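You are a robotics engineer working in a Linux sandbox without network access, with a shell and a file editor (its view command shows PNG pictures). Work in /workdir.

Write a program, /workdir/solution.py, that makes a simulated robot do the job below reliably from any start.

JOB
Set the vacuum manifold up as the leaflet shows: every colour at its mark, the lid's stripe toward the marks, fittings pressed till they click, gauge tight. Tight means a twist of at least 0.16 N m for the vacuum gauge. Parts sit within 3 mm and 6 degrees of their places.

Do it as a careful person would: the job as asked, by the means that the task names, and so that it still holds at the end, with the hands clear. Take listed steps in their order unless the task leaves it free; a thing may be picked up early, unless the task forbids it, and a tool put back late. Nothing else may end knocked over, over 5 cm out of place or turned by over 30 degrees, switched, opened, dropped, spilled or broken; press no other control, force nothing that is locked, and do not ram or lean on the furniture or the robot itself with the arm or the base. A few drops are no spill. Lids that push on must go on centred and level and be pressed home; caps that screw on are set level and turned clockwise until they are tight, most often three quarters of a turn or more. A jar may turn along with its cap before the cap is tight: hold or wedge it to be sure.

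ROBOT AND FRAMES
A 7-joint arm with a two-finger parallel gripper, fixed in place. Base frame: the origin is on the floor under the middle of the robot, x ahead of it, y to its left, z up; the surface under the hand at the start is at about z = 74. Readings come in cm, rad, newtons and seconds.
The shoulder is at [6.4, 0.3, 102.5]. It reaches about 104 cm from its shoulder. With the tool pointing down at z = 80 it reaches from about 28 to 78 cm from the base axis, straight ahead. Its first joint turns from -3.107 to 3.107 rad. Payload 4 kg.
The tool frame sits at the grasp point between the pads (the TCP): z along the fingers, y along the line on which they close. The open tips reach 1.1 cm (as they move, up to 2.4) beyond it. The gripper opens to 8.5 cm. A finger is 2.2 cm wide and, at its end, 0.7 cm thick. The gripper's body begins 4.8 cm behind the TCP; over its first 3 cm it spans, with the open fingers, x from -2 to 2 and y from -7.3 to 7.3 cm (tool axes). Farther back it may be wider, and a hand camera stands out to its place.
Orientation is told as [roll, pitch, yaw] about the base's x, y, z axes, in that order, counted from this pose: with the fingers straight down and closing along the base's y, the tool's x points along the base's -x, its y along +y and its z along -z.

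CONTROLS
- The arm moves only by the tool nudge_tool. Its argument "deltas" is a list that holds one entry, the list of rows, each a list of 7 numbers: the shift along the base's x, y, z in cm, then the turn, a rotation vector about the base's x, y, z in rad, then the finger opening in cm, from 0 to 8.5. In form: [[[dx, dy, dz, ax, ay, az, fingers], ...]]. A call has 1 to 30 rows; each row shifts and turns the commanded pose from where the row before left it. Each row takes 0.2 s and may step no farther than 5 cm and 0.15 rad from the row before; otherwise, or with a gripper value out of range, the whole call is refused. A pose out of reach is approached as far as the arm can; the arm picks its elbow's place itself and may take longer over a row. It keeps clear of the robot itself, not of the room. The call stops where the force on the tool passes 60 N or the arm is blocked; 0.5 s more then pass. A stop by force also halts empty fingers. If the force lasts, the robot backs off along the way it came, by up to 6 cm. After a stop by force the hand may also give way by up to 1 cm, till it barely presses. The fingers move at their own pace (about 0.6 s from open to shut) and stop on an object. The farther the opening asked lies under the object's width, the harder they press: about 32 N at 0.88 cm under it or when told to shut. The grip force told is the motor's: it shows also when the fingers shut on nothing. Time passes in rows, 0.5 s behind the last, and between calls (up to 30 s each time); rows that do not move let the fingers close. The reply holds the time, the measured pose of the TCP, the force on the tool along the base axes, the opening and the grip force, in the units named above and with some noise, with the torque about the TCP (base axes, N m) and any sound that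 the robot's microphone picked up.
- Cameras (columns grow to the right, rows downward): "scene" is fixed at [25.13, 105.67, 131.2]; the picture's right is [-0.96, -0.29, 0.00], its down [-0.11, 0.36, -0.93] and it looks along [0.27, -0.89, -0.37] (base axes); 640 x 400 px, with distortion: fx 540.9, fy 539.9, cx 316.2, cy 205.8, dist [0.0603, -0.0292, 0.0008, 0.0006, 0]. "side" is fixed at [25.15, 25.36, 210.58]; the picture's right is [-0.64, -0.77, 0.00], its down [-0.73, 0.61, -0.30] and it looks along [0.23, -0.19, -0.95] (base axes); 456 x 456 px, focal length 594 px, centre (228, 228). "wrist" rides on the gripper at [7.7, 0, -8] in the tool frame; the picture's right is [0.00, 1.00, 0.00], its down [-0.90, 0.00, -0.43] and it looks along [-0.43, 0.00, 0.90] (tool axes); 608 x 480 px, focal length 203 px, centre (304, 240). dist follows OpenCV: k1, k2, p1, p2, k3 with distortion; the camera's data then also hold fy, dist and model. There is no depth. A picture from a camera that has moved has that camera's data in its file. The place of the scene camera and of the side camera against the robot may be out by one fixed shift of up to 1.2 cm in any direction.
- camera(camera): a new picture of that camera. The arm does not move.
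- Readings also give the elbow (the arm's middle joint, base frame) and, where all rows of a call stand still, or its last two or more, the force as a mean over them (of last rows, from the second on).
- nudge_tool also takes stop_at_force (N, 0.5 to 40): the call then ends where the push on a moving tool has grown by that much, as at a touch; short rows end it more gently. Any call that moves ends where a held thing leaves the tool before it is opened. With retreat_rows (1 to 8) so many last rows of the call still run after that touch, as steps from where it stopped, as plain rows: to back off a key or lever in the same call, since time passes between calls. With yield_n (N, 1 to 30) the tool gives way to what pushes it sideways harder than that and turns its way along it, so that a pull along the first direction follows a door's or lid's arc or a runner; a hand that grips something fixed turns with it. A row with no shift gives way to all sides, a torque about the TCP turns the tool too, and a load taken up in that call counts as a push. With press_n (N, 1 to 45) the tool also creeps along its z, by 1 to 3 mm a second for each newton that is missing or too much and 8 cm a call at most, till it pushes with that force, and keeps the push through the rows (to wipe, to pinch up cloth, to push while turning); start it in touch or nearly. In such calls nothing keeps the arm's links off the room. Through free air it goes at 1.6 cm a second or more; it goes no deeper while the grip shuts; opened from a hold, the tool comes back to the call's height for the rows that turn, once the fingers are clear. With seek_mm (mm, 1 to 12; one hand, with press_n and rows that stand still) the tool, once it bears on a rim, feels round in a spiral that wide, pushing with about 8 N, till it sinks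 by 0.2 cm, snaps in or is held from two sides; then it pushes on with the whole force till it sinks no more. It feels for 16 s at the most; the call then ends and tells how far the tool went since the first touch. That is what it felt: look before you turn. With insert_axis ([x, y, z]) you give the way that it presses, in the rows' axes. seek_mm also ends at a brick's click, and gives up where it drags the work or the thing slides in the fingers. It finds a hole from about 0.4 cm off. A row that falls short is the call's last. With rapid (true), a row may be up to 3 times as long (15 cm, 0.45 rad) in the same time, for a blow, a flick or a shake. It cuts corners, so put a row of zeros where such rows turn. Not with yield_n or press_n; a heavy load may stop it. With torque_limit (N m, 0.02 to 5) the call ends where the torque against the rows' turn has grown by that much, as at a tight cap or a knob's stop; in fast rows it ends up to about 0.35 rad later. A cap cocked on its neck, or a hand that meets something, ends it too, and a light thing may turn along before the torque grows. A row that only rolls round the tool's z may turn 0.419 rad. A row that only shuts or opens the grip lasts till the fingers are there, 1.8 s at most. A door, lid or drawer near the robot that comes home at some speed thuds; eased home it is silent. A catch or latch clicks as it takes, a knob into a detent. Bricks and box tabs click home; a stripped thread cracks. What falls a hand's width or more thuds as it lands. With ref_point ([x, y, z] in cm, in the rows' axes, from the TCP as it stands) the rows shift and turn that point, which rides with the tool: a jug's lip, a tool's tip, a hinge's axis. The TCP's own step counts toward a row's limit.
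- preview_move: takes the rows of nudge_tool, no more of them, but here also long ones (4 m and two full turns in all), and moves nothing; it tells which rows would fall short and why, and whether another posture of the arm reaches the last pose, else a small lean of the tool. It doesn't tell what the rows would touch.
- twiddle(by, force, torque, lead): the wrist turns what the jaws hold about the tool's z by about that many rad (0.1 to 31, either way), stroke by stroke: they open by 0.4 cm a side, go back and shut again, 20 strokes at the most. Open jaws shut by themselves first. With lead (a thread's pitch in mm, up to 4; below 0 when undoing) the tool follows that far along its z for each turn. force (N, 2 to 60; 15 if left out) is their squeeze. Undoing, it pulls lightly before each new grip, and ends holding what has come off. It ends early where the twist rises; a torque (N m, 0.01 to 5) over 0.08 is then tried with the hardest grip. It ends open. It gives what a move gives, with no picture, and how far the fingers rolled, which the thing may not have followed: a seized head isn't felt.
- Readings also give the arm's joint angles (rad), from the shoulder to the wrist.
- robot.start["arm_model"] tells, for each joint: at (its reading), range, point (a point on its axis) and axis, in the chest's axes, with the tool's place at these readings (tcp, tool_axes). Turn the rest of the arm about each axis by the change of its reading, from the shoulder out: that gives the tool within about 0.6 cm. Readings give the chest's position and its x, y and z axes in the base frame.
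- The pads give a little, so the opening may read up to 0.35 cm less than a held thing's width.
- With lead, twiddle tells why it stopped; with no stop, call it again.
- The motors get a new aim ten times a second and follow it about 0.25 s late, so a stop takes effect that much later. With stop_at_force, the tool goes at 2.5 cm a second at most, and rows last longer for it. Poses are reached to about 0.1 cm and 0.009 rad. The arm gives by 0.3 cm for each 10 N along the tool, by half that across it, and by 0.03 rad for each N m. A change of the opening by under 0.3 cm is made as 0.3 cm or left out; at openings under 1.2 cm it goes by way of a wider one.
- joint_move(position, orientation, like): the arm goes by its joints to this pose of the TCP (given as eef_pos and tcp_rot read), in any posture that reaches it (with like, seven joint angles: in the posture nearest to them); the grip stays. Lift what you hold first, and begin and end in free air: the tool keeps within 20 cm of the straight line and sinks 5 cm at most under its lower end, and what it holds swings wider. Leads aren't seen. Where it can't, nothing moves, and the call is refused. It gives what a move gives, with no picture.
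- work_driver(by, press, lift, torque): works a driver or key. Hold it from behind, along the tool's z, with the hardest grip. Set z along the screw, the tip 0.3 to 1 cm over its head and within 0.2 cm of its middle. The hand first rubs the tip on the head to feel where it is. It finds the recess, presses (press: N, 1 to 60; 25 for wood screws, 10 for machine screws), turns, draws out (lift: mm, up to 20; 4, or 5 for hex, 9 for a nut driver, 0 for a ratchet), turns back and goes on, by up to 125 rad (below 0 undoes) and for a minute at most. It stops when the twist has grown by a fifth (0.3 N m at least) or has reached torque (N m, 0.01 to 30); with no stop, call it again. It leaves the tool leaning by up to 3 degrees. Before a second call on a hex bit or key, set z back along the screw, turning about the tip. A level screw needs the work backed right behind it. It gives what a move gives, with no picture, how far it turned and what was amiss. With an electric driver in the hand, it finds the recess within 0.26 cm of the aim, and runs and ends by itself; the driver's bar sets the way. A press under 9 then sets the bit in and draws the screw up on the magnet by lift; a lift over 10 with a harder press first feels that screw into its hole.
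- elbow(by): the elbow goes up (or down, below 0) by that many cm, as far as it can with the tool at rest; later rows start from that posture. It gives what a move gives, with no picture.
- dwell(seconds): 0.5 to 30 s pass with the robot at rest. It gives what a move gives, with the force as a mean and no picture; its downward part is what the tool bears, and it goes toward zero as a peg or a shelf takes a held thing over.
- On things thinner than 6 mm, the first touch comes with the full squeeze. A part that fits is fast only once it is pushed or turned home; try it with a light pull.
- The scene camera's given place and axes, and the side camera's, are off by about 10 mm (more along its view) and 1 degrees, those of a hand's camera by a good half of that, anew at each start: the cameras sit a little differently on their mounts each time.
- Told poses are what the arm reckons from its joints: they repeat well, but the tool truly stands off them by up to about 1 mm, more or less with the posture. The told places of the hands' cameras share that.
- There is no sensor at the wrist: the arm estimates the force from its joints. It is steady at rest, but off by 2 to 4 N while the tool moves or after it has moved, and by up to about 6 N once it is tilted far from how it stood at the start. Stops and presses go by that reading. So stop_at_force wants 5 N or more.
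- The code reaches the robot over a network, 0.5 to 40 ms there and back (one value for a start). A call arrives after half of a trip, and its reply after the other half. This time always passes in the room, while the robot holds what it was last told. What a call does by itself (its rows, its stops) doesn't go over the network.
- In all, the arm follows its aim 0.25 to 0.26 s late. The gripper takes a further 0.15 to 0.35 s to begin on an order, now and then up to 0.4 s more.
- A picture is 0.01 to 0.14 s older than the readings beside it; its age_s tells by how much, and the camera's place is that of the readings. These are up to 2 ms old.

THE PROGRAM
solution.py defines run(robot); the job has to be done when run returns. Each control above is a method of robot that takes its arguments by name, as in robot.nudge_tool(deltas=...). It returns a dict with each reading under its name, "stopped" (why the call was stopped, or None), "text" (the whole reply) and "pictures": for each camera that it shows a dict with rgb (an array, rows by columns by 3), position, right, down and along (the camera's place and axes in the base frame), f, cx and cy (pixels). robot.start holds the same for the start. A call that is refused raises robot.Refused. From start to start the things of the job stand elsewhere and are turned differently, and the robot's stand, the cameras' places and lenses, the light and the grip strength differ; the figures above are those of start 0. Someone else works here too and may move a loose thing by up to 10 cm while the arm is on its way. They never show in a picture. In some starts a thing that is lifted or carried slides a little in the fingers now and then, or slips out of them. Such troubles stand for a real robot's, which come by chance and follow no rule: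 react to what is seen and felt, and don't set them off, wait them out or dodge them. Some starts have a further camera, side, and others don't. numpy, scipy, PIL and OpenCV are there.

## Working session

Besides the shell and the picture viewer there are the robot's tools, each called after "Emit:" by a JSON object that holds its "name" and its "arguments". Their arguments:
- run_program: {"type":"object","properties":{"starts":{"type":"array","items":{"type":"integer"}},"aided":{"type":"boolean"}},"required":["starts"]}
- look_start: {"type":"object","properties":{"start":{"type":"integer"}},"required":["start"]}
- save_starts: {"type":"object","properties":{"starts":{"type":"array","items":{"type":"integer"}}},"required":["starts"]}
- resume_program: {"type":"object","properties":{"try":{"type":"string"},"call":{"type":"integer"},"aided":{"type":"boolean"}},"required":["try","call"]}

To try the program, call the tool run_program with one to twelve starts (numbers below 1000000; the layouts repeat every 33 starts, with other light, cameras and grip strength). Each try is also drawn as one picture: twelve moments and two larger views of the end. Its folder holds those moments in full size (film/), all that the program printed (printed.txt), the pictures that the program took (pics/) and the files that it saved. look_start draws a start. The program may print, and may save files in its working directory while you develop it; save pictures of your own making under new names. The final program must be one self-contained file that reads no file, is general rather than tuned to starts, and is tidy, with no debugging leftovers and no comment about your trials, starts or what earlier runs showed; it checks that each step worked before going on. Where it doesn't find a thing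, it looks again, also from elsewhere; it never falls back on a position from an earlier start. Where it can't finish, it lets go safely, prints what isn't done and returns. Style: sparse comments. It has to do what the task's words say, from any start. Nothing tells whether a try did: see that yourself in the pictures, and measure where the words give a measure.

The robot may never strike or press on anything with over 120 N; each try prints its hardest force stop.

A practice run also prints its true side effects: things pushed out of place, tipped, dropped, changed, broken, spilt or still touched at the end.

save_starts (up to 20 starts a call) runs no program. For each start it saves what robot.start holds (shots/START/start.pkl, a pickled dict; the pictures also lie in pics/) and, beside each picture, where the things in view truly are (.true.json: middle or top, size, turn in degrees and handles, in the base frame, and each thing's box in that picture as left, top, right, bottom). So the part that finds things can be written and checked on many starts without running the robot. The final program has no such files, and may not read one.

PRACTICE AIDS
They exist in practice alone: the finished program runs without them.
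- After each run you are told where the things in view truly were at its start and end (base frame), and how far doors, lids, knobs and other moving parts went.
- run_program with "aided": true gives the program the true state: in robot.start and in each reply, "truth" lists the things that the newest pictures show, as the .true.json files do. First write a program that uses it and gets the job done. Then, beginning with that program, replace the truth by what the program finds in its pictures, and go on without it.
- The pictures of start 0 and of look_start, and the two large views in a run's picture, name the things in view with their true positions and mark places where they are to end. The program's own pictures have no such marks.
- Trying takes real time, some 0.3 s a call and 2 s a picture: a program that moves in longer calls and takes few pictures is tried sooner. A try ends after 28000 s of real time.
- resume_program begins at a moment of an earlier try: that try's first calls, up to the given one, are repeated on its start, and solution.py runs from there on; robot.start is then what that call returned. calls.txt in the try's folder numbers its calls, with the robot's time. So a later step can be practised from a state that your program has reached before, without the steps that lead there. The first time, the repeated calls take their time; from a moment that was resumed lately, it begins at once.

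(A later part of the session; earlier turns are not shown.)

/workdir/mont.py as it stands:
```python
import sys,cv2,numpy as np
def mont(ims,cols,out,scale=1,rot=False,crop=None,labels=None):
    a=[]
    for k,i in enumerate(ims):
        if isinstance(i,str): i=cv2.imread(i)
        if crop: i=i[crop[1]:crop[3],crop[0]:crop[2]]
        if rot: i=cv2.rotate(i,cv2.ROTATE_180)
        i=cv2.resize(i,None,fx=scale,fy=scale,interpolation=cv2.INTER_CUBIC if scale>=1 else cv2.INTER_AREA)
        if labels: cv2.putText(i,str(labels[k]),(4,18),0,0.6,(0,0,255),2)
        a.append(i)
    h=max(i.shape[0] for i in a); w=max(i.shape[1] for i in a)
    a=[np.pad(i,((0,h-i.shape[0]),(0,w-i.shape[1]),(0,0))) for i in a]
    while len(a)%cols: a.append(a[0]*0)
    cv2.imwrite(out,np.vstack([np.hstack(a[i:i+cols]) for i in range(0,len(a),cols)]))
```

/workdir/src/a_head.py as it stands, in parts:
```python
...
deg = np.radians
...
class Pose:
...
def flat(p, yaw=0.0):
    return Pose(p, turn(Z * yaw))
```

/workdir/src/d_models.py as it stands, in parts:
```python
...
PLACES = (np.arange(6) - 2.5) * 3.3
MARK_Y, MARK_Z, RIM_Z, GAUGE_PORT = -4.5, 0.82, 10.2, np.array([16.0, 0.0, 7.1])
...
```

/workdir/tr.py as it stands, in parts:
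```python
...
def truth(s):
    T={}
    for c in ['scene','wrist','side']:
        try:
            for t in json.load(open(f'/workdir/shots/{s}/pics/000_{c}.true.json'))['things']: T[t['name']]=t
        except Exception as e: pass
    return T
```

```bash
cd /workdir; grep -h "START\|shut view\|turned\|pressed view\|clicked\|  wing\|tilt" runs/034_start7/log.txt | sed -E 's/ T \[[^]]*\]//' | cut -c12-150
```

```text
  over [0.03 0.01 1.17] tilt [-0.2  0.4] F [-2.  -0.6  0.8]
  tap [ 0.08 -0.03 -0.04] tilt [-0.1  0.4] F [-1.  -0.4  0.6] True
  wing -173.4 (was -172.8) score 0.52 154 [-0.06 -0.06 -4.83]
START -0.25 view 10 wing -173.0 [0, [62.5, 11.9, 87.2]] tool -172.9 rel -0.1 open 2.29 [-0.8 -0.8  0.1]
shut view 11 wing -173.0 [1, [62.5, 11.9, 87.2]] tool 173.1 rel 13.9 open 1.08 [-1.5 -0.6 -0.3]
turned view 12 wing -52.0 [1, [63.0, 11.7, 87.2]] tool -66.9 rel 14.9 open 1.08 [-0.2  2.5  0.3]
[ 0.16  0.03 -0.07] tilt [-0.3 -0.1] F [-4.   1.7 12.4]
pressed view 13 wing -49.0 [2, [63.0, 11.7, 87.2]] tool -67.0 rel 18.0 open 1.08 [-4.   1.7 12.4]
  wing -47.2 (was -53.6) score 0.58 152 [ 0.11  0.12 -4.63]
  wing -50.0 (was -47.2) score 0.54 155 [-0.01 -0.02 -4.6 ]
START 0 view 16 wing -48.0 [0, [63.0, 11.7, 87.2]] tool -47.2 rel -0.8 open 2.23 [-1.2 -0.1  0.3]
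shut view 17 wing -48.0 [1, [63.0, 11.7, 87.2]] tool -47.2 rel -0.8 open 1.15 [-1.1 -0.3  0.6]
turned view 18 wing -168.0 [1, [62.5, 11.9, 87.2]] tool -167.0 rel -1.0 open 1.12 [-2.1  0.5  0.9]
[ 0.08  0.01 -0.02] tilt [ 0.1 -0.2] F [-5.2  1.1 12.9]
pressed view 19 wing -168.0 [1, [62.6, 11.9, 87.2]] tool -166.9 rel -1.1 open 1.12 [-5.2  1.1 12.9]
  wing -171.1 (was -169.8) score 0.56 156 [-0.05 -0.03 -4.48]
START -0.25 view 21 wing -171.0 [0, [62.5, 11.9, 87.2]] tool -167.0 rel -4.0 open 2.2 [-0.8  1.3  0.3]
shut view 22 wing -170.0 [0, [62.5, 11.9, 87.2]] tool 178.5 rel 11.5 open 1.21 [ 0.3 -0.5  0.5]
turned view 23 wing -50.0 [0, [62.9, 11.8, 87.2]] tool -61.4 rel 11.4 open 1.21 [-1.4 -2.   1.6]
[-0.03 -0.01 -0.03] tilt [-0.5 -0.1] F [-3.5 -1.7 12.8]
pressed view 24 wing -50.0 [0, [63.0, 11.8, 87.2]] tool -61.5 rel 11.5 open 1.21 [-3.5 -1.7 12.8]
  wing -50.8 (was -51.2) score 0.55 157 [ 0.07  0.08 -4.34]
  wing -53.2 (was -50.8) score 0.53 156 [-0.03  0.01 -4.37]
START 0.25 view 27 wing -50.0 [0, [62.9, 11.8, 87.2]] tool -50.6 rel 0.6 open 2.2 [-2.1  0.1  1.1]
shut view 28 wing -51.0 [0, [62.9, 11.8, 87.2]] tool -36.5 rel -14.5 open 1.24 [ 0.1 -0.5  0.9]
turned view 29 wing -171.0 [0, [62.5, 12.0, 87.2]] tool -156.6 rel -14.4 open 1.24 [-2.  -0.8  0. ]
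[-0.02 -0.03 -0.02] tilt [-0.2  0.1] F [-4.7 -0.6 12.8]
pressed view 30 wing -171.0 [0, [62.5, 12.0, 87.2]] tool -156.6 rel -14.4 open 1.24 [-4.7 -0.6 12.8]
  wing -170.9 (was -173.4) score 0.55 161 [ 0.05 -0.04 -4.12]
  wing -169.3 (was -170.9) score 0.55 160 [-0.01 -0.09 -4.26]
START -0.5 view 33 wing -171.0 [0, [62.5, 12.0, 87.2]] tool -170.9 rel -0.1 open 2.33 [-1.3 -1.2 -1.1]
shut view 34 wing -165.0 [0, [62.5, 11.9, 87.2]] tool -142.1 rel -22.9 open 1.24 [-0.2 -0.4  0.5]
turned view 35 wing -44.0 [0, [62.8, 11.8, 87.2]] tool -21.9 rel -22.1 open 1.24 [ 1.7 -0.3  0.2]
[ 0.05 -0.06  0.  ] tilt [-0.2 -0.5] F [-1.8 -1.1 13.1]
pressed view 36 wing -44.0 [1, [62.9, 11.8, 87.2]] tool -21.9 rel -22.1 open 1.24 [-1.8 -1.1 13.1]
  wing -43.5 (was -49.2) score 0.48 163 [-0.01  0.17 -4.01]
  wing -42.2 (was -43.5) score 0.52 165 [ 0.05 -0.04 -3.97]
START 0 view 39 wing -42.0 [0, [62.9, 11.8, 87.2]] tool -43.6 rel 1.6 open 2.29 [-0.6 -1.1  1.2]
shut view 40 wing -42.0 [0, [62.9, 11.8, 87.2]] tool -43.6 rel 1.6 open 1.24 [-0.5 -1.1  1.2]
turned view 41 wing -162.0 [0, [62.4, 12.0, 87.3]] tool -163.6 rel 1.6 open 1.24 [-0.3 -0.7  0.2]
[-0.   -0.12 -0.02] tilt [-0.1 -0.2] F [-3.5 -0.3 12.5]
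pressed view 42 wing -162.0 [0, [62.5, 11.9, 87.2]] tool -163.6 rel 1.6 open 1.24 [-3.5 -0.3 12.5]
  wing -161.0 (was -162.3) score 0.51 167 [ 0.04 -0.06 -3.75]
START -0.25 view 44 wing -162.0 [0, [62.5, 11.9, 87.2]] tool -163.6 rel 1.6 open 2.29 [-0.3 -0.4 -1. ]
shut view 45 wing -168.0 [2, [62.4, 11.9, 87.2]] tool -178.1 rel 10.1 open 1.24 [-0.1 -0.4 -1.4]
turned view 46 wing -48.0 [1, [62.9, 11.8, 87.2]] tool -58.2 rel 10.2 open 1.24 [ 0.  -0.3 -1. ]
  pressed 15 [-0.02 -0.08 -0.04] tilt [-0.5 -0.3] F [-3.2  0.4 14.7]
  pressed 24 [-0.01 -0.1  -0.18] tilt [-0.6 -0.4] F [-6.4  1.1 24.3]
  eased [-0.01 -0.15 -0.18] tilt [-0.5 -0. ] F [0.7 0.1 3.2]
clicked view 47 wing -48.0 [0, [62.9, 11.7, 87.1]] tool -58.2 rel 10.2 open 1.21 [0.7 0.1 3.2]
```

```bash
cd /workdir/dev; cat ../tr.py; python3 - <<'E'
from lib import *
from tr import truth
rows=[]
for s in range(33):
    t=truth(s); k=t['manifold tank']; P=flat(k['centre'],deg(k['yaw']))*Pose((-3.2,0.33,0))
    h=lambda p:np.hypot(p[0]-6,p[1])
    g=h(P(GAUGE_PORT)); ports=max(h(P((x,0,0))) for x in PLACES)
    tube=max(h(v['centre']) for n,v in t.items() if 'tube' in n)
    far=max((h(v['centre']),n) for n,v in t.items() if 'stopc' in n or 'column' in n or 'plug' in n)
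    rows.append((g,'%2d tank %s yaw %4d gauge %.1f (d %.1f) ports %.1f tube %.1f rack %.1f lid %.1f small %.1f'%(s,k['centre'][:2],k['yaw'],g,np.hypot(g,12.9),ports,tube,h(t['collection rack']['centre']),h(t['manifold lid']['centre']),far[0])))
for r in sorted(rows)[::-1]: print(r[1])
E
grep -v "  look" ../runs/032_start0/log.txt | sed -n 1,14p | cut -c1-150
```

```text
import json
def truth(s):
    T={}
    for c in ['scene','wrist','side']:
        try:
            for t in json.load(open(f'/workdir/shots/{s}/pics/000_{c}.true.json'))['things']: T[t['name']]=t
        except Exception as e: pass
    return T
23 tank [71.2, -9.4] yaw  -76 gauge 72.0 (d 73.1) ports 68.2 tube 71.8 rack 85.5 lid 72.2 small 65.7
15 tank [73.0, -15.0] yaw  -98 gauge 71.2 (d 72.3) ports 69.6 tube 74.6 rack 95.8 lid 80.7 small 70.0
19 tank [71.3, -13.9] yaw  -91 gauge 70.6 (d 71.8) ports 68.2 tube 69.9 rack 83.6 lid 74.6 small 64.3
32 tank [68.0, -15.2] yaw  -87 gauge 68.9 (d 70.1) ports 65.8 tube 69.9 rack 88.7 lid 75.4 small 64.9
27 tank [71.0, -5.6] yaw  -85 gauge 68.9 (d 70.1) ports 66.6 tube 73.9 rack 81.6 lid 74.0 small 69.7
 0 tank [70.7, -9.4] yaw  -94 gauge 67.9 (d 69.1) ports 66.3 tube 71.8 rack 77.7 lid 72.7 small 68.7
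11 tank [71.7, -3.8] yaw  -92 gauge 67.7 (d 68.9) ports 66.9 tube 73.9 rack 79.2 lid 67.6 small 70.4
 1 tank [68.4, -10.3] yaw  -93 gauge 66.2 (d 67.5) ports 64.3 tube 71.8 rack 88.2 lid 71.1 small 67.7
13 tank [63.5, -8.7] yaw  -67 gauge 66.0 (d 67.3) ports 61.2 tube 67.2 rack 79.4 lid 72.1 small 64.3
 6 tank [67.2, -9.2] yaw  -91 gauge 65.1 (d 66.4) ports 63.1 tube 67.2 rack 76.7 lid 67.9 small 62.2
16 tank [68.1, -3.9] yaw  -89 gauge 64.8 (d 66.1) ports 63.2 tube 73.9 rack 81.9 lid 68.3 small 74.0
 5 tank [63.4, -5.0] yaw  -68 gauge 64.7 (d 66.0) ports 60.4 tube 69.5 rack 80.6 lid 65.6 small 72.9
20 tank [65.7, -6.7] yaw  -91 gauge 62.9 (d 64.2) ports 61.1 tube 70.0 rack 79.8 lid 64.7 small 61.3
26 tank [65.6, -14.5] yaw -106 gauge 62.5 (d 63.8) ports 63.2 tube 65.2 rack 85.5 lid 70.4 small 61.6
21 tank [65.4, 0.3] yaw  -84 gauge 62.3 (d 63.6) ports 60.4 tube 72.1 rack 78.2 lid 61.6 small 64.9
25 tank [66.9, 1.5] yaw   93 gauge 61.6 (d 62.9) ports 62.0 tube 72.1 rack 77.4 lid 60.3 small 75.5
 8 tank [61.0, -10.9] yaw  -83 gauge 61.6 (d 62.9) ports 58.2 tube 62.8 rack 72.4 lid 63.5 small 60.9
18 tank [64.7, 0.0] yaw  -86 gauge 61.3 (d 62.6) ports 59.6 tube 72.1 rack 76.9 lid 60.4 small 61.8
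22 tank [63.5, -5.7] yaw  -88 gauge 61.1 (d 62.5) ports 59.0 tube 69.5 rack 83.2 lid 67.0 small 66.6
 7 tank [63.6, 0.6] yaw  -84 gauge 60.5 (d 61.8) ports 58.6 tube 72.1 rack 72.5 lid 63.0 small 68.6
31 tank [61.1, -11.1] yaw  -92 gauge 60.0 (d 61.3) ports 57.6 tube 62.8 rack 78.4 lid 65.6 small 55.2
14 tank [61.9, -4.7] yaw  -92 gauge 58.5 (d 59.9) ports 57.0 tube 65.2 rack 71.4 lid 57.4 small 67.1
30 tank [61.9, -5.6] yaw  -96 gauge 57.9 (d 59.3) ports 57.7 tube 64.2 rack 72.8 lid 61.1 small 59.1
 9 tank [61.7, -0.3] yaw  -92 gauge 57.1 (d 58.5) ports 57.5 tube 67.9 rack 66.2 lid 57.8 small 60.4
 3 tank [54.2, -15.3] yaw  -85 gauge 57.0 (d 58.4) ports 53.0 tube 56.1 rack 79.0 lid 65.4 small 53.7
12 tank [59.8, -10.0] yaw -100 gauge 56.6 (d 58.1) ports 56.1 tube 63.3 rack 78.7 lid 64.4 small 66.2
29 tank [54.4, -14.9] yaw  -88 gauge 56.4 (d 57.9) ports 52.8 tube 56.1 rack 69.6 lid 63.1 small 53.3
24 tank [59.4, -5.3] yaw  -95 gauge 55.6 (d 57.1) ports 55.1 tube 65.2 rack 77.6 lid 61.9 small 60.9
28 tank [54.9, 5.9] yaw   72 gauge 55.6 (d 57.1) ports 51.3 tube 67.1 rack 57.6 lid 49.0 small 65.6
 4 tank [60.8, 5.2] yaw  -91 gauge 55.4 (d 56.9) ports 57.8 tube 70.9 rack 69.9 lid 58.4 small 73.6
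 2 tank [60.8, 5.9] yaw -102 gauge 52.9 (d 54.4) ports 60.0 tube 70.9 rack 68.3 lid 54.7 small 64.8
10 tank [54.8, -0.4] yaw  -87 gauge 51.5 (d 53.1) ports 49.8 tube 63.9 rack 66.1 lid 52.3 small 56.0
17 tank [55.8, 4.8] yaw -103 gauge 47.9 (d 49.6) ports 55.0 tube 67.1 rack 62.3 lid 52.9 small 66.0
   5    10 calibrated 1 mad 0.14 [71.54 -6.5  74.  ] [ 7.67 -0.   -7.88]
  17    33 calibrated 2 mad 0.15 [71.36 -6.51 74.  ] [ 7.61  0.   -7.92]
  27    45 MARK survey real 121
  27    45 missing ['purple column']
  27    45 gauge trouble 0.2
  31    72   refit lid tray 0.57 526 [ 0.05  0.01 -0.  ]
  31    72   refit gauge 0.75 549 [ 0.02 -0.02  0.04]
  31    72   searched ['purple column'] missing ['purple column']
  31    72   at [ 53.29 -43.9   75.08] [-0. -0.  1.] yaw -0.1 merit 0.75 seat [ 70.27 -22.47  80.6 ]
  31    72   hindered by []
  31    72   SETBACK no grip
  33    94 gauge trouble 1.4
  37    98   refit lid tray 0.57 522 [-0.04 -0.    0.  ]
  37    98   refit gauge 0.75 548 [-0.02 -0.02  0.01]
```

```bash
cd /workdir; ls; ls src dev runs | head -150; wc -l src/*
```

```text
__pycache__
dev
lg.sh
mont.py
pics
pr.sh
runs
shots
sm.sh
solution.py
src
start0
tr.py
v
vp.py
dev:
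base.py
cal0.py
cal1.py
cl.py
ex1.py
ex2.py
ex3.py
g1.py
g2.py
g3.py
kin.py
lib.py
mk.sh
mon.sh
mount1.pkl
pl.py
r_probe.py
r_rim.py
r_wing.py
reg.sh
rl.py
sub.py
sv.py
t.py
t1.py
t2.py
t3.py
t4.py
t5.py
tf.py
why.py
x1.py
x2.py
x3.py
x4.py
xb.py
z_dbg.py
z_run.py

runs:
003_start1
004_start1
005_start1
006_start6
007_start1
008_start1
009_start1
010_start0
010_start12
010_start15
010_start2
010_start22
010_start25
010_start28
010_start31
011_start1
012_start1
013_start1
014_start1
015_start1
016_start1
017_start1
018_start1
019_start1
020_start1
021_start1
022_start1
023_start1
024_start1
025_start1
026_start0
026_start10
026_start11
026_start2
026_start3
026_start4
026_start5
026_start6
026_start7
026_start8
026_start9
027_start7
028_start7
029_start7
030_start7
031_start7
032_start0
032_start12
032_start15
032_start2
032_start22
032_start4
032_start9
033_start7
034_start7

src:
a_head.py
b_const.py
c_vision.py
d_models.py
e_arm.py
f_find.py
g_job.py
h_steps.py
z_main.py
    89 src/a_head.py
   110 src/b_const.py
   270 src/c_vision.py
   355 src/d_models.py
   179 src/e_arm.py
   391 src/f_find.py
   423 src/g_job.py
   472 src/h_steps.py
     9 src/z_main.py
  2298 total
```

```bash
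cd /workdir; cat src/a_head.py src/b_const.py src/d_models.py
```

```text
"""Sets up the vacuum manifold: gauge, rack, tubes, lid, stopcocks and plug, filter columns."""
import re
from collections import Counter
from contextlib import suppress
from copy import copy
from functools import lru_cache, reduce
from itertools import combinations, islice, product

import cv2
import numpy as np
from scipy.ndimage import maximum_filter
from scipy.optimize import least_squares
from scipy.spatial import ConvexHull
from scipy.spatial.transform import Rotation

PI = np.pi
X, Y, Z = np.eye(3)
DOWN = np.diag([-1.0, 1.0, -1.0])
deg = np.radians


def unit(v):
    v = np.asarray(v, float)
    return v / np.linalg.norm(v)


def turn(w):
    return cv2.Rodrigues(np.asarray(w, float))[0]


def rotvec(R):
    return Rotation.from_matrix(R).as_rotvec()


def wrap(a):
    return (a + PI) % (2 * PI) - PI


def heading(v):
    return np.arctan2(v[1], v[0])


def level(angle):
    return np.array([np.cos(angle), np.sin(angle), 0.0])


def between(a, b):
    return np.arccos(np.clip(unit(a) @ unit(b), -1, 1))


def align(a, b):
    """The shortest rotation that takes direction a to direction b."""
    c = np.cross(a, b)
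    n = np.linalg.norm(c)
    return turn(c / n * between(a, b)) if n > 1e-9 else np.eye(3)


class Pose:
    def __init__(self, p=(0, 0, 0), R=np.eye(3)):
        self.p, self.R = np.array(p, float), np.array(R, float)

    def __call__(self, points):
        return np.asarray(points, float) @ self.R.T + self.p

    def __mul__(self, other):
        return Pose(self(other.p), self.R @ other.R)

    def __add__(self, shift):
        return Pose(self.p + shift, self.R)

    def inv(self):
        return Pose(-self.p @ self.R, self.R.T)

    def moved(self, twist):
        """Shifted by twist[:3] and turned about its origin by twist[3:], both in the outer axes."""
        return Pose(self.p + twist[:3], turn(twist[3:]) @ self.R)

    def twist_to(self, other):
        return np.r_[other.p - self.p, rotvec(other.R @ self.R.T)]

    @property
    def yaw(self):
        return heading(self.R[:, 0])


def flat(p, yaw=0.0):
    return Pose(p, turn(Z * yaw))


# ---------------------------------------------------------------- the hand (tool frame, cm)

TABLE = 74.0
GIVE = 0.2  # floors count as this much lower, so that a finger may come nearer to them than to other things


def ring(radius, z, x=0.0, y=0.0, n=20):
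    a = np.arange(n) * 2 * PI / n
    radius *= 1 + (PI / n) ** 2 / 3
    return np.c_[x + radius * np.cos(a), y + radius * np.sin(a), np.full(n, z)]


def corners(lo, hi):
    return np.unique([[x, y, z] for x in (lo[0], hi[0]) for y in (lo[1], hi[1]) for z in (lo[2], hi[2])], axis=0)


def lattice(*axes):
    return np.stack(np.meshgrid(*axes, indexing="ij"), -1)


def finger_tip(opening):
    return np.sqrt(5.749 ** 2 - (opening / 2 - 0.57) ** 2) - 3.3


def finger_solids(opening):
    """Convex pieces that cover the fingers and the palm."""
    w, tip = opening / 2, finger_tip(opening)
    half = [corners((-1.1, w, tip - 3.75), (1.1, w + 0.7, tip)),
            corners((-0.75, w + 0.7, tip - 3.75), (0.75, w + 1.33, tip - 0.55)),
            np.r_[corners((-1.4, w + 0.2, tip - 4.9), (1.4, w + 1.6, tip - 3.6)), corners((-1.4, w + 2.0, tip - 5.7), (1.4, w + 3.1, tip - 4.5))],
            np.r_[corners((-1.95, w + 0.1, tip - 5.0), (1.95, w + 1.4, tip - 3.85)), corners((-1.95, 0.7, -8.3), (1.95, 1.9, -7.2))],
            np.r_[corners((-1.2, w + 1.9, tip - 5.7), (1.2, w + 3.2, tip - 4.5)), corners((-1.2, 3.0, -9.0), (1.2, w / 2 + 5.2, -7.0))]]
    palm = np.r_[corners((-1.9, -1.9, -4.8), (1.9, 1.9, -4.8)), corners((-3.2, -4.0, -9), (3.2, 4.0, -7.8))]
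    return half + [solid * (1, -1, 1) for solid in half] + [palm]


WRIST_SOLIDS = [np.r_[ring(4.0, -8.5, n=12), ring(4.6, -15, n=12), ring(4.6, -35, n=12)],
                corners((6.0, -2.2, -11.5), (10.2, 2.2, -7.0)), corners((3, -1.5, -13), (9, 1.5, -10)),
                corners((3, -4.8, -17.5), (8.3, 4.8, -13.7)), corners((-5.7, -2, -14.2), (-3, 2, -10.8))]


def skin(solid, spacing):
    """Points spread over the surface of a convex solid."""
    points = []
    for a, b, c in solid[ConvexHull(solid).simplices]:
        n = int(max(np.linalg.norm(b - a), np.linalg.norm(c - a), np.linalg.norm(c - b)) / spacing * 2) + 1
        i, j = np.nonzero(np.add.outer(np.arange(n + 1), np.arange(n + 1)) <= n)
        points.append(a + np.outer(i / n, b - a) + np.outer(j / n, c - a))
    points = np.concatenate([solid] + points)
    return np.r_[solid, points[np.unique(np.round(points / spacing), axis=0, return_index=True)[1]]]


@lru_cache(None)
def hand_points(opening):
    """Points on the finger ends, and points on the rest of the hand."""
    solids = finger_solids(opening)
    ends = [solids[k] for k in (0, 1, 5, 6)]
    rest = [solids[k] for k in (2, 3, 4, 7, 8, 9, 10)] + WRIST_SOLIDS
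    return np.concatenate([skin(s, 0.4) for s in ends]), np.concatenate([skin(s, 1.0 if s[:, 2].min() > -12 else 1.8) for s in rest])


class Box:
    def __init__(self, pose, lo, hi):
        self.pose, self.half = pose * Pose(np.add(lo, hi) / 2), np.abs(np.subtract(hi, lo)) / 2
        reach = np.abs(self.pose.R) @ self.half
        self.lo, self.hi = self.pose.p - reach, self.pose.p + reach

    def outside(self, local):
        return np.abs(local) - self.half

    def distance(self, points):
        d = self.outside((points - self.pose.p) @ self.pose.R)
        return np.sqrt(np.maximum(d, 0) ** 2 @ np.ones(d.shape[-1])) + np.minimum(reduce(np.maximum, d.T).T, 0)

    def hides(self, points, eye):
        o = (eye - self.pose.p) @ self.pose.R
        d = (points - eye) @ self.pose.R + 1e-9
        a, b = (-self.half - o) / d, (self.half - o) / d
        near, far = reduce(np.maximum, np.minimum(a, b).T).T, reduce(np.minimum, np.maximum(a, b).T).T
        return (near < far) & (near < 0.985) & (far > 0)


class Rod(Box):
    def __init__(self, pose, z0, z1, radius):
        super().__init__(pose, (-radius, -radius, z0), (radius, radius, z1))

    def outside(self, local):
        return np.stack([np.hypot(local[..., 0], local[..., 1]), np.abs(local[..., 2])], -1) - self.half[1:]


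class Obstacles:
    def __init__(self, solids, floor=TABLE - GIVE):
        self.solids, self.floor = solids, floor
        self.lo, self.hi = (np.reshape([getattr(s, end) for s in solids], (-1, 3)) for end in ("lo", "hi"))

    def gap(self, points, cap=1.5):
        """How far the points keep from the table and the solids, up to the cap."""
        gap = min(cap, points[:, 2].min() - self.floor)
        for k in np.nonzero(((self.lo < points.max(0) + cap) & (self.hi > points.min(0) - cap)).all(1))[0]:
            near = points[points[:, 2] < self.hi[k, 2] + cap]
            near = near[((near > self.lo[k] - cap) & (near < self.hi[k] + cap)).all(1)]
            if len(near):
                gap = min(gap, self.solids[k].distance(near).min())
        return gap

    def hand_gap(self, pose, opening, cap=1.5):
        ends, rest = hand_points(round(opening, 1))
        return min(self.gap(pose(ends), cap), self.gap(pose(rest), cap + 0.25) - 0.25)


# ---------------------------------------------------------------- the things (cm; round parts: origin at the tip, z to the top)

ORDER = ["red", "yellow", "green", "dark", "blue", "purple"]
COLOURS = [c for c in ORDER if c != "dark"]
PLACES = (np.arange(6) - 2.5) * 3.3
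MARK_Y, MARK_Z, RIM_Z, GAUGE_PORT = -4.5, 0.82, 10.2, np.array([16.0, 0.0, 7.1])
LIP, LID_TOP, PORT_TOP, LUER = 0.6, 1.87, 2.67, 0.78
TANK_FLOOR, RACK_TOP, TAB_TOP, TRAY_TOP = 1.35, 2.6, 7.88, 1.05
SIGHT_ANGLES = np.linspace(0, PI, 37)


def patch(x, y, z, half_x, half_y, kind, **more):
    return Shape(corners((x - half_x, y - half_y, z), (x + half_x, y + half_y, z)), kind, normal=Z, **more)


def hole(radius, x, y, z, on):
    return Shape(ring(radius, z, x, y), "darker", normal=Z, on=on)


def grid(x0, x1, y0, y1):
    return np.array([(x, y) for x in np.arange(x0, x1 + 0.01, 0.5) for y in np.arange(y0, y1 + 0.01, 0.5)])


def border(x0, x1, y0, y1):
    return np.r_[grid(x0, x0, y0, y1), grid(x1, x1, y0, y1), grid(x0, x1, y0, y0), grid(x0, x1, y1, y1)]


def samples(colour, *drums, ends=()):
    """Points on and beside drums (kind, z0, z1, radius), x toward the eye, with the surface that is wanted (+) or not wanted (-) there.
    Each has a weight for every angle between the axis and the eye."""
    rows = [(kind, sign, point, face) for kind, sign, radius, z, face in ends for point in ring(radius, z, n=6)]
    for kind, z0, z1, r in drums:
        for z in np.linspace(z0 + 0.2, z1 - 0.2, 3 if r > 0.3 else 1):
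            own = 1.0 if kind == colour else 0.6
            for side in (-1, 1) if kind != "any" else ():
                rows += [(kind, own, (0.8 * r, side * 0.6 * r, z), 0), (kind, -own * 0.7, (0, side * (r + 0.3), z), 0)]
            rows += [(colour, -1.0, (r, 0, z), 0)] * (kind != colour)
    rows += [(colour, -1.0, (0, 0, z), 0) for z in (drums[0][1] - 0.5, drums[-1][2] + 0.5)]
    kinds, signs, points, faces = (np.array(column) for column in zip(*rows))
    sin, cos = np.sin(SIGHT_ANGLES), np.cos(SIGHT_ANGLES)
    weights = np.c_[np.hypot(sin, 0.1), ramp(cos, 0.1, 0.5), ramp(-cos, 0.1, 0.5)][:, faces] * np.abs(signs)
    x, y, z = np.moveaxis(points + np.arange(0.15, 8, 0.1)[:, None, None, None] * np.c_[sin, 0 * sin, cos][:, None], -1, 0)
    for _, z0, z1, r in drums:
        weights *= ~((z > z0) & (z < z1) & (np.hypot(x, y) < 0.97 * r)).any(0)
    return [(kind, signs[kinds == kind] > 0, points[kinds == kind], weights[:, kinds == kind]) for kind in np.unique(kinds)]


MARKS = [patch(x, MARK_Y, MARK_Z, 1.04, 0.74, c) for x, c in zip(PLACES, ORDER)]
BAR_HOLES = (np.arange(5) - 2) * 4.2
BARS = [(0.0, 1.2, 2.27), (8.0, 1.55, 4.45), (16.0, 1.55, 3.95)]
HOLDERS = [(-8.5, 6.0, 1.27, 2.25, 0.27), (-8.2, -3.0, 2.06, 2.46, 0.5)]


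class Grip:
    """A way to take a thing: the tool's pose in the thing's frame, the width between the pads, how deep they reach, and a cost."""

    def __init__(self, end, along, closing, width, contact, cost, rough=False):
        self.pose = Pose(end - finger_tip(width) * along, np.c_[np.cross(closing, along), closing, along])
        self.width, self.contact, self.cost, self.rough = width, contact, cost, rough


def round_grips(thing, lows, high, frame=Pose()):
    """Grips whose pads touch a round thing's sides from the height `low` upward."""
    up = (thing.pose * frame).R[2]
    standing = abs(up[2]) > 0.9
    rolls = [(a, 0) for a in range(0, 360, 15)] if standing else [(np.degrees(heading(up)) + a, abs(a) / 30) for a in (0, -15, 15, -30, 30)]
    grips = []
    for (roll, roll_cost), slant, (rank, low) in product(rolls, deg([0.01, 8, 16, 25, 35, 45, 53, 60, 68, 78, 89]), enumerate(lows)):
        out, sin, cos = level(deg(roll)), np.sin(slant), np.cos(slant)
        along, across = -cos * Z - sin * out, sin * Z - cos * out
        if along @ up > -0.35:
            continue
        best = max(0.8, (1.1 + min(high - low, 1.5) / 2 * sin) * cos)
        for depth in [best] + [d for d in (thing.radius - 0.13, thing.radius - 0.26) if d < best and not standing]:
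            corner = low + min(depth * sin / cos, (2.2 - depth * cos) / sin)
            touch = min(corner + depth * cos / sin, high) - low
            cost = roll_cost + 0.15 * rank + 2 * max(0, 0.5 - depth) + max(0, 1 - touch) + slant + 0.5 * max(0, 0.6 + along @ up)
            for side in (1, -1) if touch > 0.72 else ():
                end = corner * Z - depth * out - 1.1 * across
                closing = frame.R @ np.cross(along, across) * side
                grips.append(Grip(frame(end), frame.R @ along, closing, thing.width, touch if standing else depth, cost + 0.5 * sin * (side < 0)))
    ledges = thing.ledges()

    def clear(grip):
        x, y, z = grip.pose.inv()(ledges).T
        return not np.any((abs(x) < 1.12) & (abs(y) > grip.width / 2 + 0.05) & (z < finger_tip(grip.width) + 0.02))

    return [grip for grip in grips if clear(grip)]


def rough_grips(thing):
    """Grips from above that straddle a lying thing in any direction; it may turn as the fingers shut."""
    body, grips = thing.body, []
    core = thing.pose(np.outer(np.linspace(0, thing.length, 21), Z))
    long = thing.length > 2 * thing.radius + 3
    anchors = core[[10, 6, 14, 17]] if long else [thing.pose(Z * (thing.length / 2 + 0.25))]
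    for spin, lean, (rank, anchor), aside in product(deg(np.arange(0, 360, 7.5)), deg([0, 7, 14]), enumerate(anchors), (0, -0.4, 0.4, -0.75, 0.75)):
        frame = Pose(anchor, aimed(heading(thing.pose.R[:, 2]) + spin, lean, heading(anchor - SHOULDER))) * Pose(aside * X)
        (x, y, _), (core_x, _, core_z) = frame.inv()(body).T, frame.inv()(core).T
        askew, within = abs(np.sin(2 * spin)), abs(core_x) < 1.0
        if long and not (within.all() or abs(np.sin(spin)) < 0.45 and abs(aside) < 0.1) or rank and within.all():
            continue
        lo, hi = y[abs(x) < 1.25].min(), y[abs(x) < 1.25].max()
        for depth in (thing.radius - 0.13, 0.35):
            end = frame((0, (lo + hi) / 2, core_z[within].max() + min(depth, 0.8)))
            cost = 2.5 + askew + abs(aside) + 2 * lean + 0.2 * rank + 2 * max(0, 0.5 - depth)
            grips.append(Grip(thing.pose.inv()(end), *(frame.R.T @ thing.pose.R)[[2, 1]], hi - lo, 0.8, cost, rough=True))
    return grips


def flat_grips(normal, width, top, points, own=()):
    """Grips on two flat faces, with the pads' ends a little below the points."""
    grips = []
    for point, lean, side in product(points, deg(np.arange(-63, 64, 7)), (1, -1)):
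        along = turn(normal * lean) @ -Z
        end = np.array(point) + along * (1.1 - 1.1 * abs(np.sin(lean))) / np.cos(lean)
        grips.append(Grip(end, along, normal * side, width, top - point[2] + 1.1, abs(lean) + 0.15 * abs(point[0]) + 0.2 * (point[2] - points[0][2])))
    return [grip for grip in grips if not own or Obstacles(own, -99).hand_gap(grip.pose, width + 1) > 0.3]


class Thing:
    """Something on the table: its picture model, its solid body, and how it can rest."""

    length, radius, pivot, keys = 0.0, 0.0, (0, 0, 0), ()
    colour, spin, least, sure, pitches, facing = None, 1e-4, 0.33, 0.2, (90, 0, -20, 20), 180

    def __init__(self, name):
        self.name, self.pose, self.merit, self.seat, self.done = name, None, 0.0, None, False
        self.last = None  # where it was before it went missing

    def rides_on(self, other):
        return self is other or self.done and self.seat.parent.rides_on(other)

    def stays(self, pose):
        return bool(self.pose) and np.linalg.norm(pose(self.pivot) - self.centre) < 1

    def solids(self, pose):
        return [Rod(pose, 0, 0.8, 0.2), Rod(pose, 0.8, self.length, self.radius)]

    def opaque(self, pose):
        return self.solids(pose)

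    @lru_cache(None)
    def hull(self):
        return np.concatenate([skin(shape.points, 1.0) for shape in self.model if shape.normal is None])

    def ledges(self):
        """Points that stand out from the grip zone and must stay out from between the pads."""
        return np.zeros((0, 3))

    def grips(self):
        """Ways to take a round thing across its axis, with the hand toward its top."""
        return round_grips(self, self.lows, self.high)

    def top_grips(self):
        return [grip for grip in self.grips() if grip.pose.R[2, 2] < -0.999]

    def spare_grips(self):
        """Further ways to take it, good enough to lay it elsewhere."""
        lows = [self.length - self.high + 0.2] + list(np.arange(self.length - self.high + 1, self.length - 2.5, 1.2))
        over = Pose((0, 0, self.length), DOWN)
        rough = rough_grips(self) if abs(self.pose.R[2, 2]) < 0.8 else []
        return round_grips(self, lows, self.length - 0.9, over) + self.grips() + [grip for grip in rough if grip.width < OPEN - 0.3]

    @property
    def body(self):
        return self.pose(self.hull())

    @property
    def centre(self):
        return self.pose(self.pivot)

    @property
    def upright(self):
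        return self.pose.R[2, 2] > 0.93


class Stopcock(Thing):
    length, radius, pivot, spin = 3.2, 0.61, (0, 0, 1.55), 0.3
    width, lows, high = 1.15, (2.32,), 3.2
    least, sure, pitches = 0.45, 0.35, (90, -90, 0, -30, 30, 62)
    slots = [(BARS[0][0], y, 1.5) for y in BAR_HOLES]

    def __init__(self, colour):
        super().__init__(colour + " stopcock")
        self.colour, self.keys = colour, [(colour, self.pivot)]
        self.model = [drum("pale", 0, 0.8, 0.2), drum(colour, 0.8, 2.25, 0.6), drum("pale", 2.25, 3.18, 0.575),
                      Shape(corners((0.5, -0.12, 0.87), (1.19, 0.12, 2.27)), colour), hole(0.23, 0, 0, 3.18, on=2)]
        self.samples = samples(colour, ("pale", 0.2, 0.8, 0.2), (colour, 0.8, 2.25, 0.6), ("pale", 2.25, 3.2, 0.57),
                               ends=[("pale", 0.25, 0.42, 3.2, 1), ("pale", -0.15, 0.03, 3.2, 1)])

    def solids(self, pose):
        return super().solids(pose) + [Box(pose, (0, -0.1, 0.9), (1.2, 0.1, 2.25))]

    def ledges(self):
        return lattice([0.8, 1.17], [0], [0.95, 1.4, 1.85, 2.25]).reshape(-1, 3)


class Column(Thing):
    length, radius, pivot, least = 7.0, 0.76, (0, 0, 4.5), 0.42
    width, lows, high = 1.5, (3.4, 4.2, 2.6, 4.9, 1.8), 6.8
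    slots = [(BARS[1][0], y, 1.4) for y in BAR_HOLES]

    def __init__(self, colour):
        super().__init__(colour + " column")
        self.colour, self.keys = colour, [(colour, (0, 0, 5.6))]
        tip = Shape(np.r_[ring(0.09, 0.02), ring(0.18, 0.18), ring(0.19, 0.8)], "pale")
        self.model = [tip, drum("pale", 0.8, 1.24, 0.32, 0.73), drum("pale", 1.24, 4.3, 0.74), drum(colour, 4.3, 6.5, 0.755), drum(colour, 6.78, 7.0, 0.95),
                      Shape(ring(0.7, 7.0), "lighter", normal=Z, on=4)]
        self.samples = samples(colour, ("pale", 0.2, 0.8, 0.2), ("pale", 1.2, 3.2, 0.74), ("any", 3.2, 4.3, 0.74), (colour, 4.4, 6.9, 0.75),
                               ends=[(colour, 0.5, 0.8, 7.0, 1)])

    def solids(self, pose):
        return super().solids(pose) + [Rod(pose, 6.75, 7.0, 0.95)]

    def ledges(self):
        return ring(0.95, 6.8)

    def top_grips(self):
        return [Grip(5.4 * Z, -Z, level(a), 1.9, 1.5, 0.0) for a in deg(np.arange(0, 360, 15))]

    def grips(self):
        return self.top_grips() if self.upright else super().grips()


class Tube(Thing):
    length, radius, pivot, least = 7.6, 0.78, (0, 0, 5.5), 0.28
    width, lows, high = 1.56, (5.7, 6.45, 4.7), 7.6
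    slots = [(BARS[2][0], y, 1.4) for y in BAR_HOLES]

    def __init__(self, colour):
        super().__init__(colour + " tube")
        self.colour, self.keys = colour, [(colour, (0, 0, 6.2))]
        self.model = [drum("any", 0.3, 5.08, 0.77, weight=0.3), drum(colour, 5.08, 7.37, 0.78), drum("any", 7.37, 7.6, 0.77, weight=0.5)]
        self.samples = samples(colour, ("any", 2.5, 4.7, 0.77), (colour, 5.08, 7.37, 0.78))

    def solids(self, pose):
        return [Rod(pose, 0, self.length, self.radius)]


class Plug(Thing):
    length, radius, pivot, colour, least = 2.4, 0.6, (0, 0, 1.6), "dark", 0.45
    width, lows, high = 1.2, (1.35, 1.6), 2.4
    slots = [(*HOLDERS[0][:2], 1.45)]
    keys, pitches, samples = [("dark", pivot)], Stopcock.pitches, samples("dark", ("dark", 0.2, 0.8, 0.2), ("dark", 0.8, 2.4, 0.6))
    model = [drum("dark", 0, 0.8, 0.2), drum("dark", 0.8, 2.4, 0.6)]


class Gauge(Thing):
    length, radius, pivot, least = 3.9, 2.05, (0, 0, 2.85), 0.42
    width, lows, high = 4.15, (2.0, 2.6), 3.9
    slots = [(*HOLDERS[1][:2], 1.3)]
    keys, pitches = [("pale", (0, 0, 3.9)), ("brass", (0, 0, 0.9)), ("dark", pivot)], (90, -90, -65, -40, 0, 42)
    model = [drum("dark", 1.8, 3.9, 2.02), Shape(ring(1.84, 3.9), "lighter", normal=Z, on=0), drum("brass", 0, 1.8, 0.39, 0.5, weight=0.7)]
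    samples = samples("dark", ("dark", 1.8, 3.9, 2.02), ends=[("pale", 2, 1.3, 3.9, 1), ("pale", -1.5, 2.2, 3.8, 1), ("dark", 1, 1.5, 1.8, 2), ("brass", 1, 0.2, 0.3, 2)])

    def solids(self, pose):
        return [Rod(pose, 0, 1.8, 0.45), Rod(pose, 1.8, self.length, self.radius)]


class Rack(Thing):
    pivot, spin, least = (0, 0, 1.5), 0.2, 0.25
    model = [Shape(corners((-10.48, -2.22, 0), (10.48, 2.22, RACK_TOP)), "dark", weight=0.5),
             Shape(corners((-0.27, -1.16, RACK_TOP), (0.27, 1.16, TAB_TOP)), "darker", on=0, weight=0.5)] + [hole(0.87, x, 0, RACK_TOP, on=0) for x in PLACES]
    probes = [("dark", 3.3, 0.5, grid(-10, 10, -1.5, 1.5)), ("dark", 3.3, 0.7, np.c_[PLACES, np.zeros(6)]), ("dark", 3.3, -1, border(-12.5, 12.5, -4.5, 4.5)),
              ("pale", 3.3, -1, grid(-10, 10, -1.5, 1.5)), ("table", 3.3, -1, grid(-10, 10, -1.5, 1.5))]
    floor = 0.7

    def solids(self, pose):
        return [Box(pose, (-10.52, -2.25, 0), (10.52, 2.25, RACK_TOP)), Box(pose, (-0.3, -1.16, 0), (0.3, 1.16, TAB_TOP))]

    def grips(self):
        return flat_grips(X, 0.65, TAB_TOP, [(0, 0, TAB_TOP - depth) for depth in (1.5, 0.55)])

    def spare_grips(self):
        return self.grips() + flat_grips(Y, 4.5, RACK_TOP, [(x, 0, 1.55) for x in (-8, -5.5, -3, 3, 5.5, 8)], self.solids(Pose())[1:])


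class Lid(Thing):
    pivot, spin, least, sure = (0, 0, LID_TOP), 0.1, 0.5, 0.33
    model = [patch(0, 0, LID_TOP, 11.1, 2.88, "pale"), patch(0, -2.195, LID_TOP, 9.88, 0.275, "orange", on=0)] + [hole(0.22, x, 0, PORT_TOP, on=0) for x in PLACES]
    probes = [("orange", 2.9, 2, grid(-9.5, 9.5, -2.2, -2.2)), ("pale", 2.9, 1, grid(-10.5, 10.5, -1, 2)), ("pale", 2.9, -1, border(-12.5, 12.5, -4.5, 4.5))]
    floor = TRAY_TOP

    def hull(self):
        return skin(corners((-11.2, -2.9, 0), (11.2, 2.9, PORT_TOP)), 1.0)

    def solids(self, pose):
        return [Box(pose, (-11.2, -2.9, 0), (11.2, 2.9, LID_TOP))] + [Rod(pose * Pose((x, 0, 0)), 0, PORT_TOP, 0.6) for x in PLACES]

    def dressed(self, riders):
        """The picture model of the stripe, the open ports and the parts that sit on the lid."""
        poses = {t: self.pose.inv() * t.pose for t in riders}
        model = [Shape(s.points, s.kind, Z) for s in self.model[1:] if all(np.hypot(*(s.centre - pose.p)[:2]) > 1 for pose in poses.values())]
        for thing, pose in poses.items():
            model += [Shape(pose(s.points), s.kind, s.normal, None if s.on is None else s.on + len(model) - 1, 0.4) for s in thing.model[1:]]
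        return model

    def grips(self):
        return flat_grips(Y, 5.8, LID_TOP, [(x, 0, 1.85) for x in (0, -2.5, 2.5, -5, 5)])

    spare_grips = grips


class PartsTray(Thing):
    model = [Shape(corners((-4.95, -11.5, 0), (20, 11.5, 1.0)), "darker")] + [patch(x, 0, z, w, 10.56, "lighter", on=0) for x, w, z in BARS]
    model += [hole(r, x, y, z, on=0) for (x, w, z), r in zip(BARS, (0.23, 0.8)) for y in BAR_HOLES]
    probes = [("pale", z, 0.7, grid(x - 1, x + 1, -10, 10)) for x, w, z in BARS]
    probes += [("grey", 1, 0.4, grid(x - 1, x + 1, -10, 10)) for x in (-3, 4, 12)] + [("table", 0.5, 1, border(-6.5, 21.5, -13, 13))]
    floor = 0.0

    def solids(self, pose):
        return [Box(pose, (-5, -11.5, 0), (20, 11.5, TRAY_TOP - GIVE))] + self.opaque(pose)

    def opaque(self, pose):
        return [Box(pose, (x - w, -10.6, 0), (x + w, 10.6, z)) for x, w, z in BARS]


class LidTray(Thing):
    model = [Shape(corners((-13.52, -12.52, 0), (13.52, 12.52, 1.0)), "darker")]
    model += [s for x, y, w, z, r in HOLDERS for s in (patch(x, y, z, w, w, "lighter", on=0), hole(r, x, y, z, on=0))]
    probes = [("grey", 1, 1, border(-12.5, 12.5, -11.5, 11.5)), ("table", 0.5, 1, border(-15, 15, -14, 14)),
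              ("table", 0.5, -3, grid(-13, 13, -12, 12))]
    probes += [("pale", z, 0.2, grid(x - w + 0.3, x + w - 0.3, y - w + 0.3, y + w - 0.3)) for x, y, w, z, r in HOLDERS]
    floor = 0.0

    def solids(self, pose):
        return [Box(pose, (-13.55, -12.55, 0), (13.55, 12.55, TRAY_TOP - GIVE))] + self.opaque(pose)

    def opaque(self, pose):
        return [Box(pose, (x - w, y - w, 0), (x + w, y + w, z)) for x, y, w, z, r in HOLDERS]


class Leaflet(Thing):
    model, floor, facing = None, 0.0, 45
    probes = [("pale", 0.5, 1, grid(0.5, 8, -20, 20)), ("table", 0, 1, grid(-3, -0.5, -22, 22)), ("table", 0, -1, grid(0.5, 8, -20, 20)),
              ("table", 0, 0.3, np.r_[grid(0, 1.5, -25, -22), grid(0, 1.5, 22, 25)])]

    def solids(self, pose):
        return [Box(pose * Pose(R=turn(Y * deg(22))), (-0.5, -23, -1), (14, 23, 32))]


class Tank(Thing):
    model = [patch(3.185, -0.325, 0.8, 15.385, 5.385, "lighter", weight=0.2), patch(16.0, 0, 5.9, 1.95, 1.95, "dark"), hole(0.44, *GAUGE_PORT, on=1)]
    model += [Shape(mark.points, mark.kind, Z, on=0) for mark in MARKS]

    def solids(self, pose):
        walls = [Box(pose, (-11.2, s * 2.4, 0), (11.2, s * 2.9, RIM_Z)) for s in (-1, 1)]
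        walls += [Box(pose, (s * 10.7, -2.9, 0), (s * 11.2, 2.9, RIM_Z)) for s in (-1, 1)]
        return walls + self.opaque(pose) + [Box(pose, (11.2, -2, 0), (18, 5, 5.9))]

    def opaque(self, pose):
        return [Box(pose, (14, -2, 0), (18, 2, 5.9)), Box(pose, (15.1, -0.9, 0), (16.9, 0.9, 7.1)), Box(pose, (-12.5, -5.9, 0), (18.6, 5.2, MARK_Z))]
```

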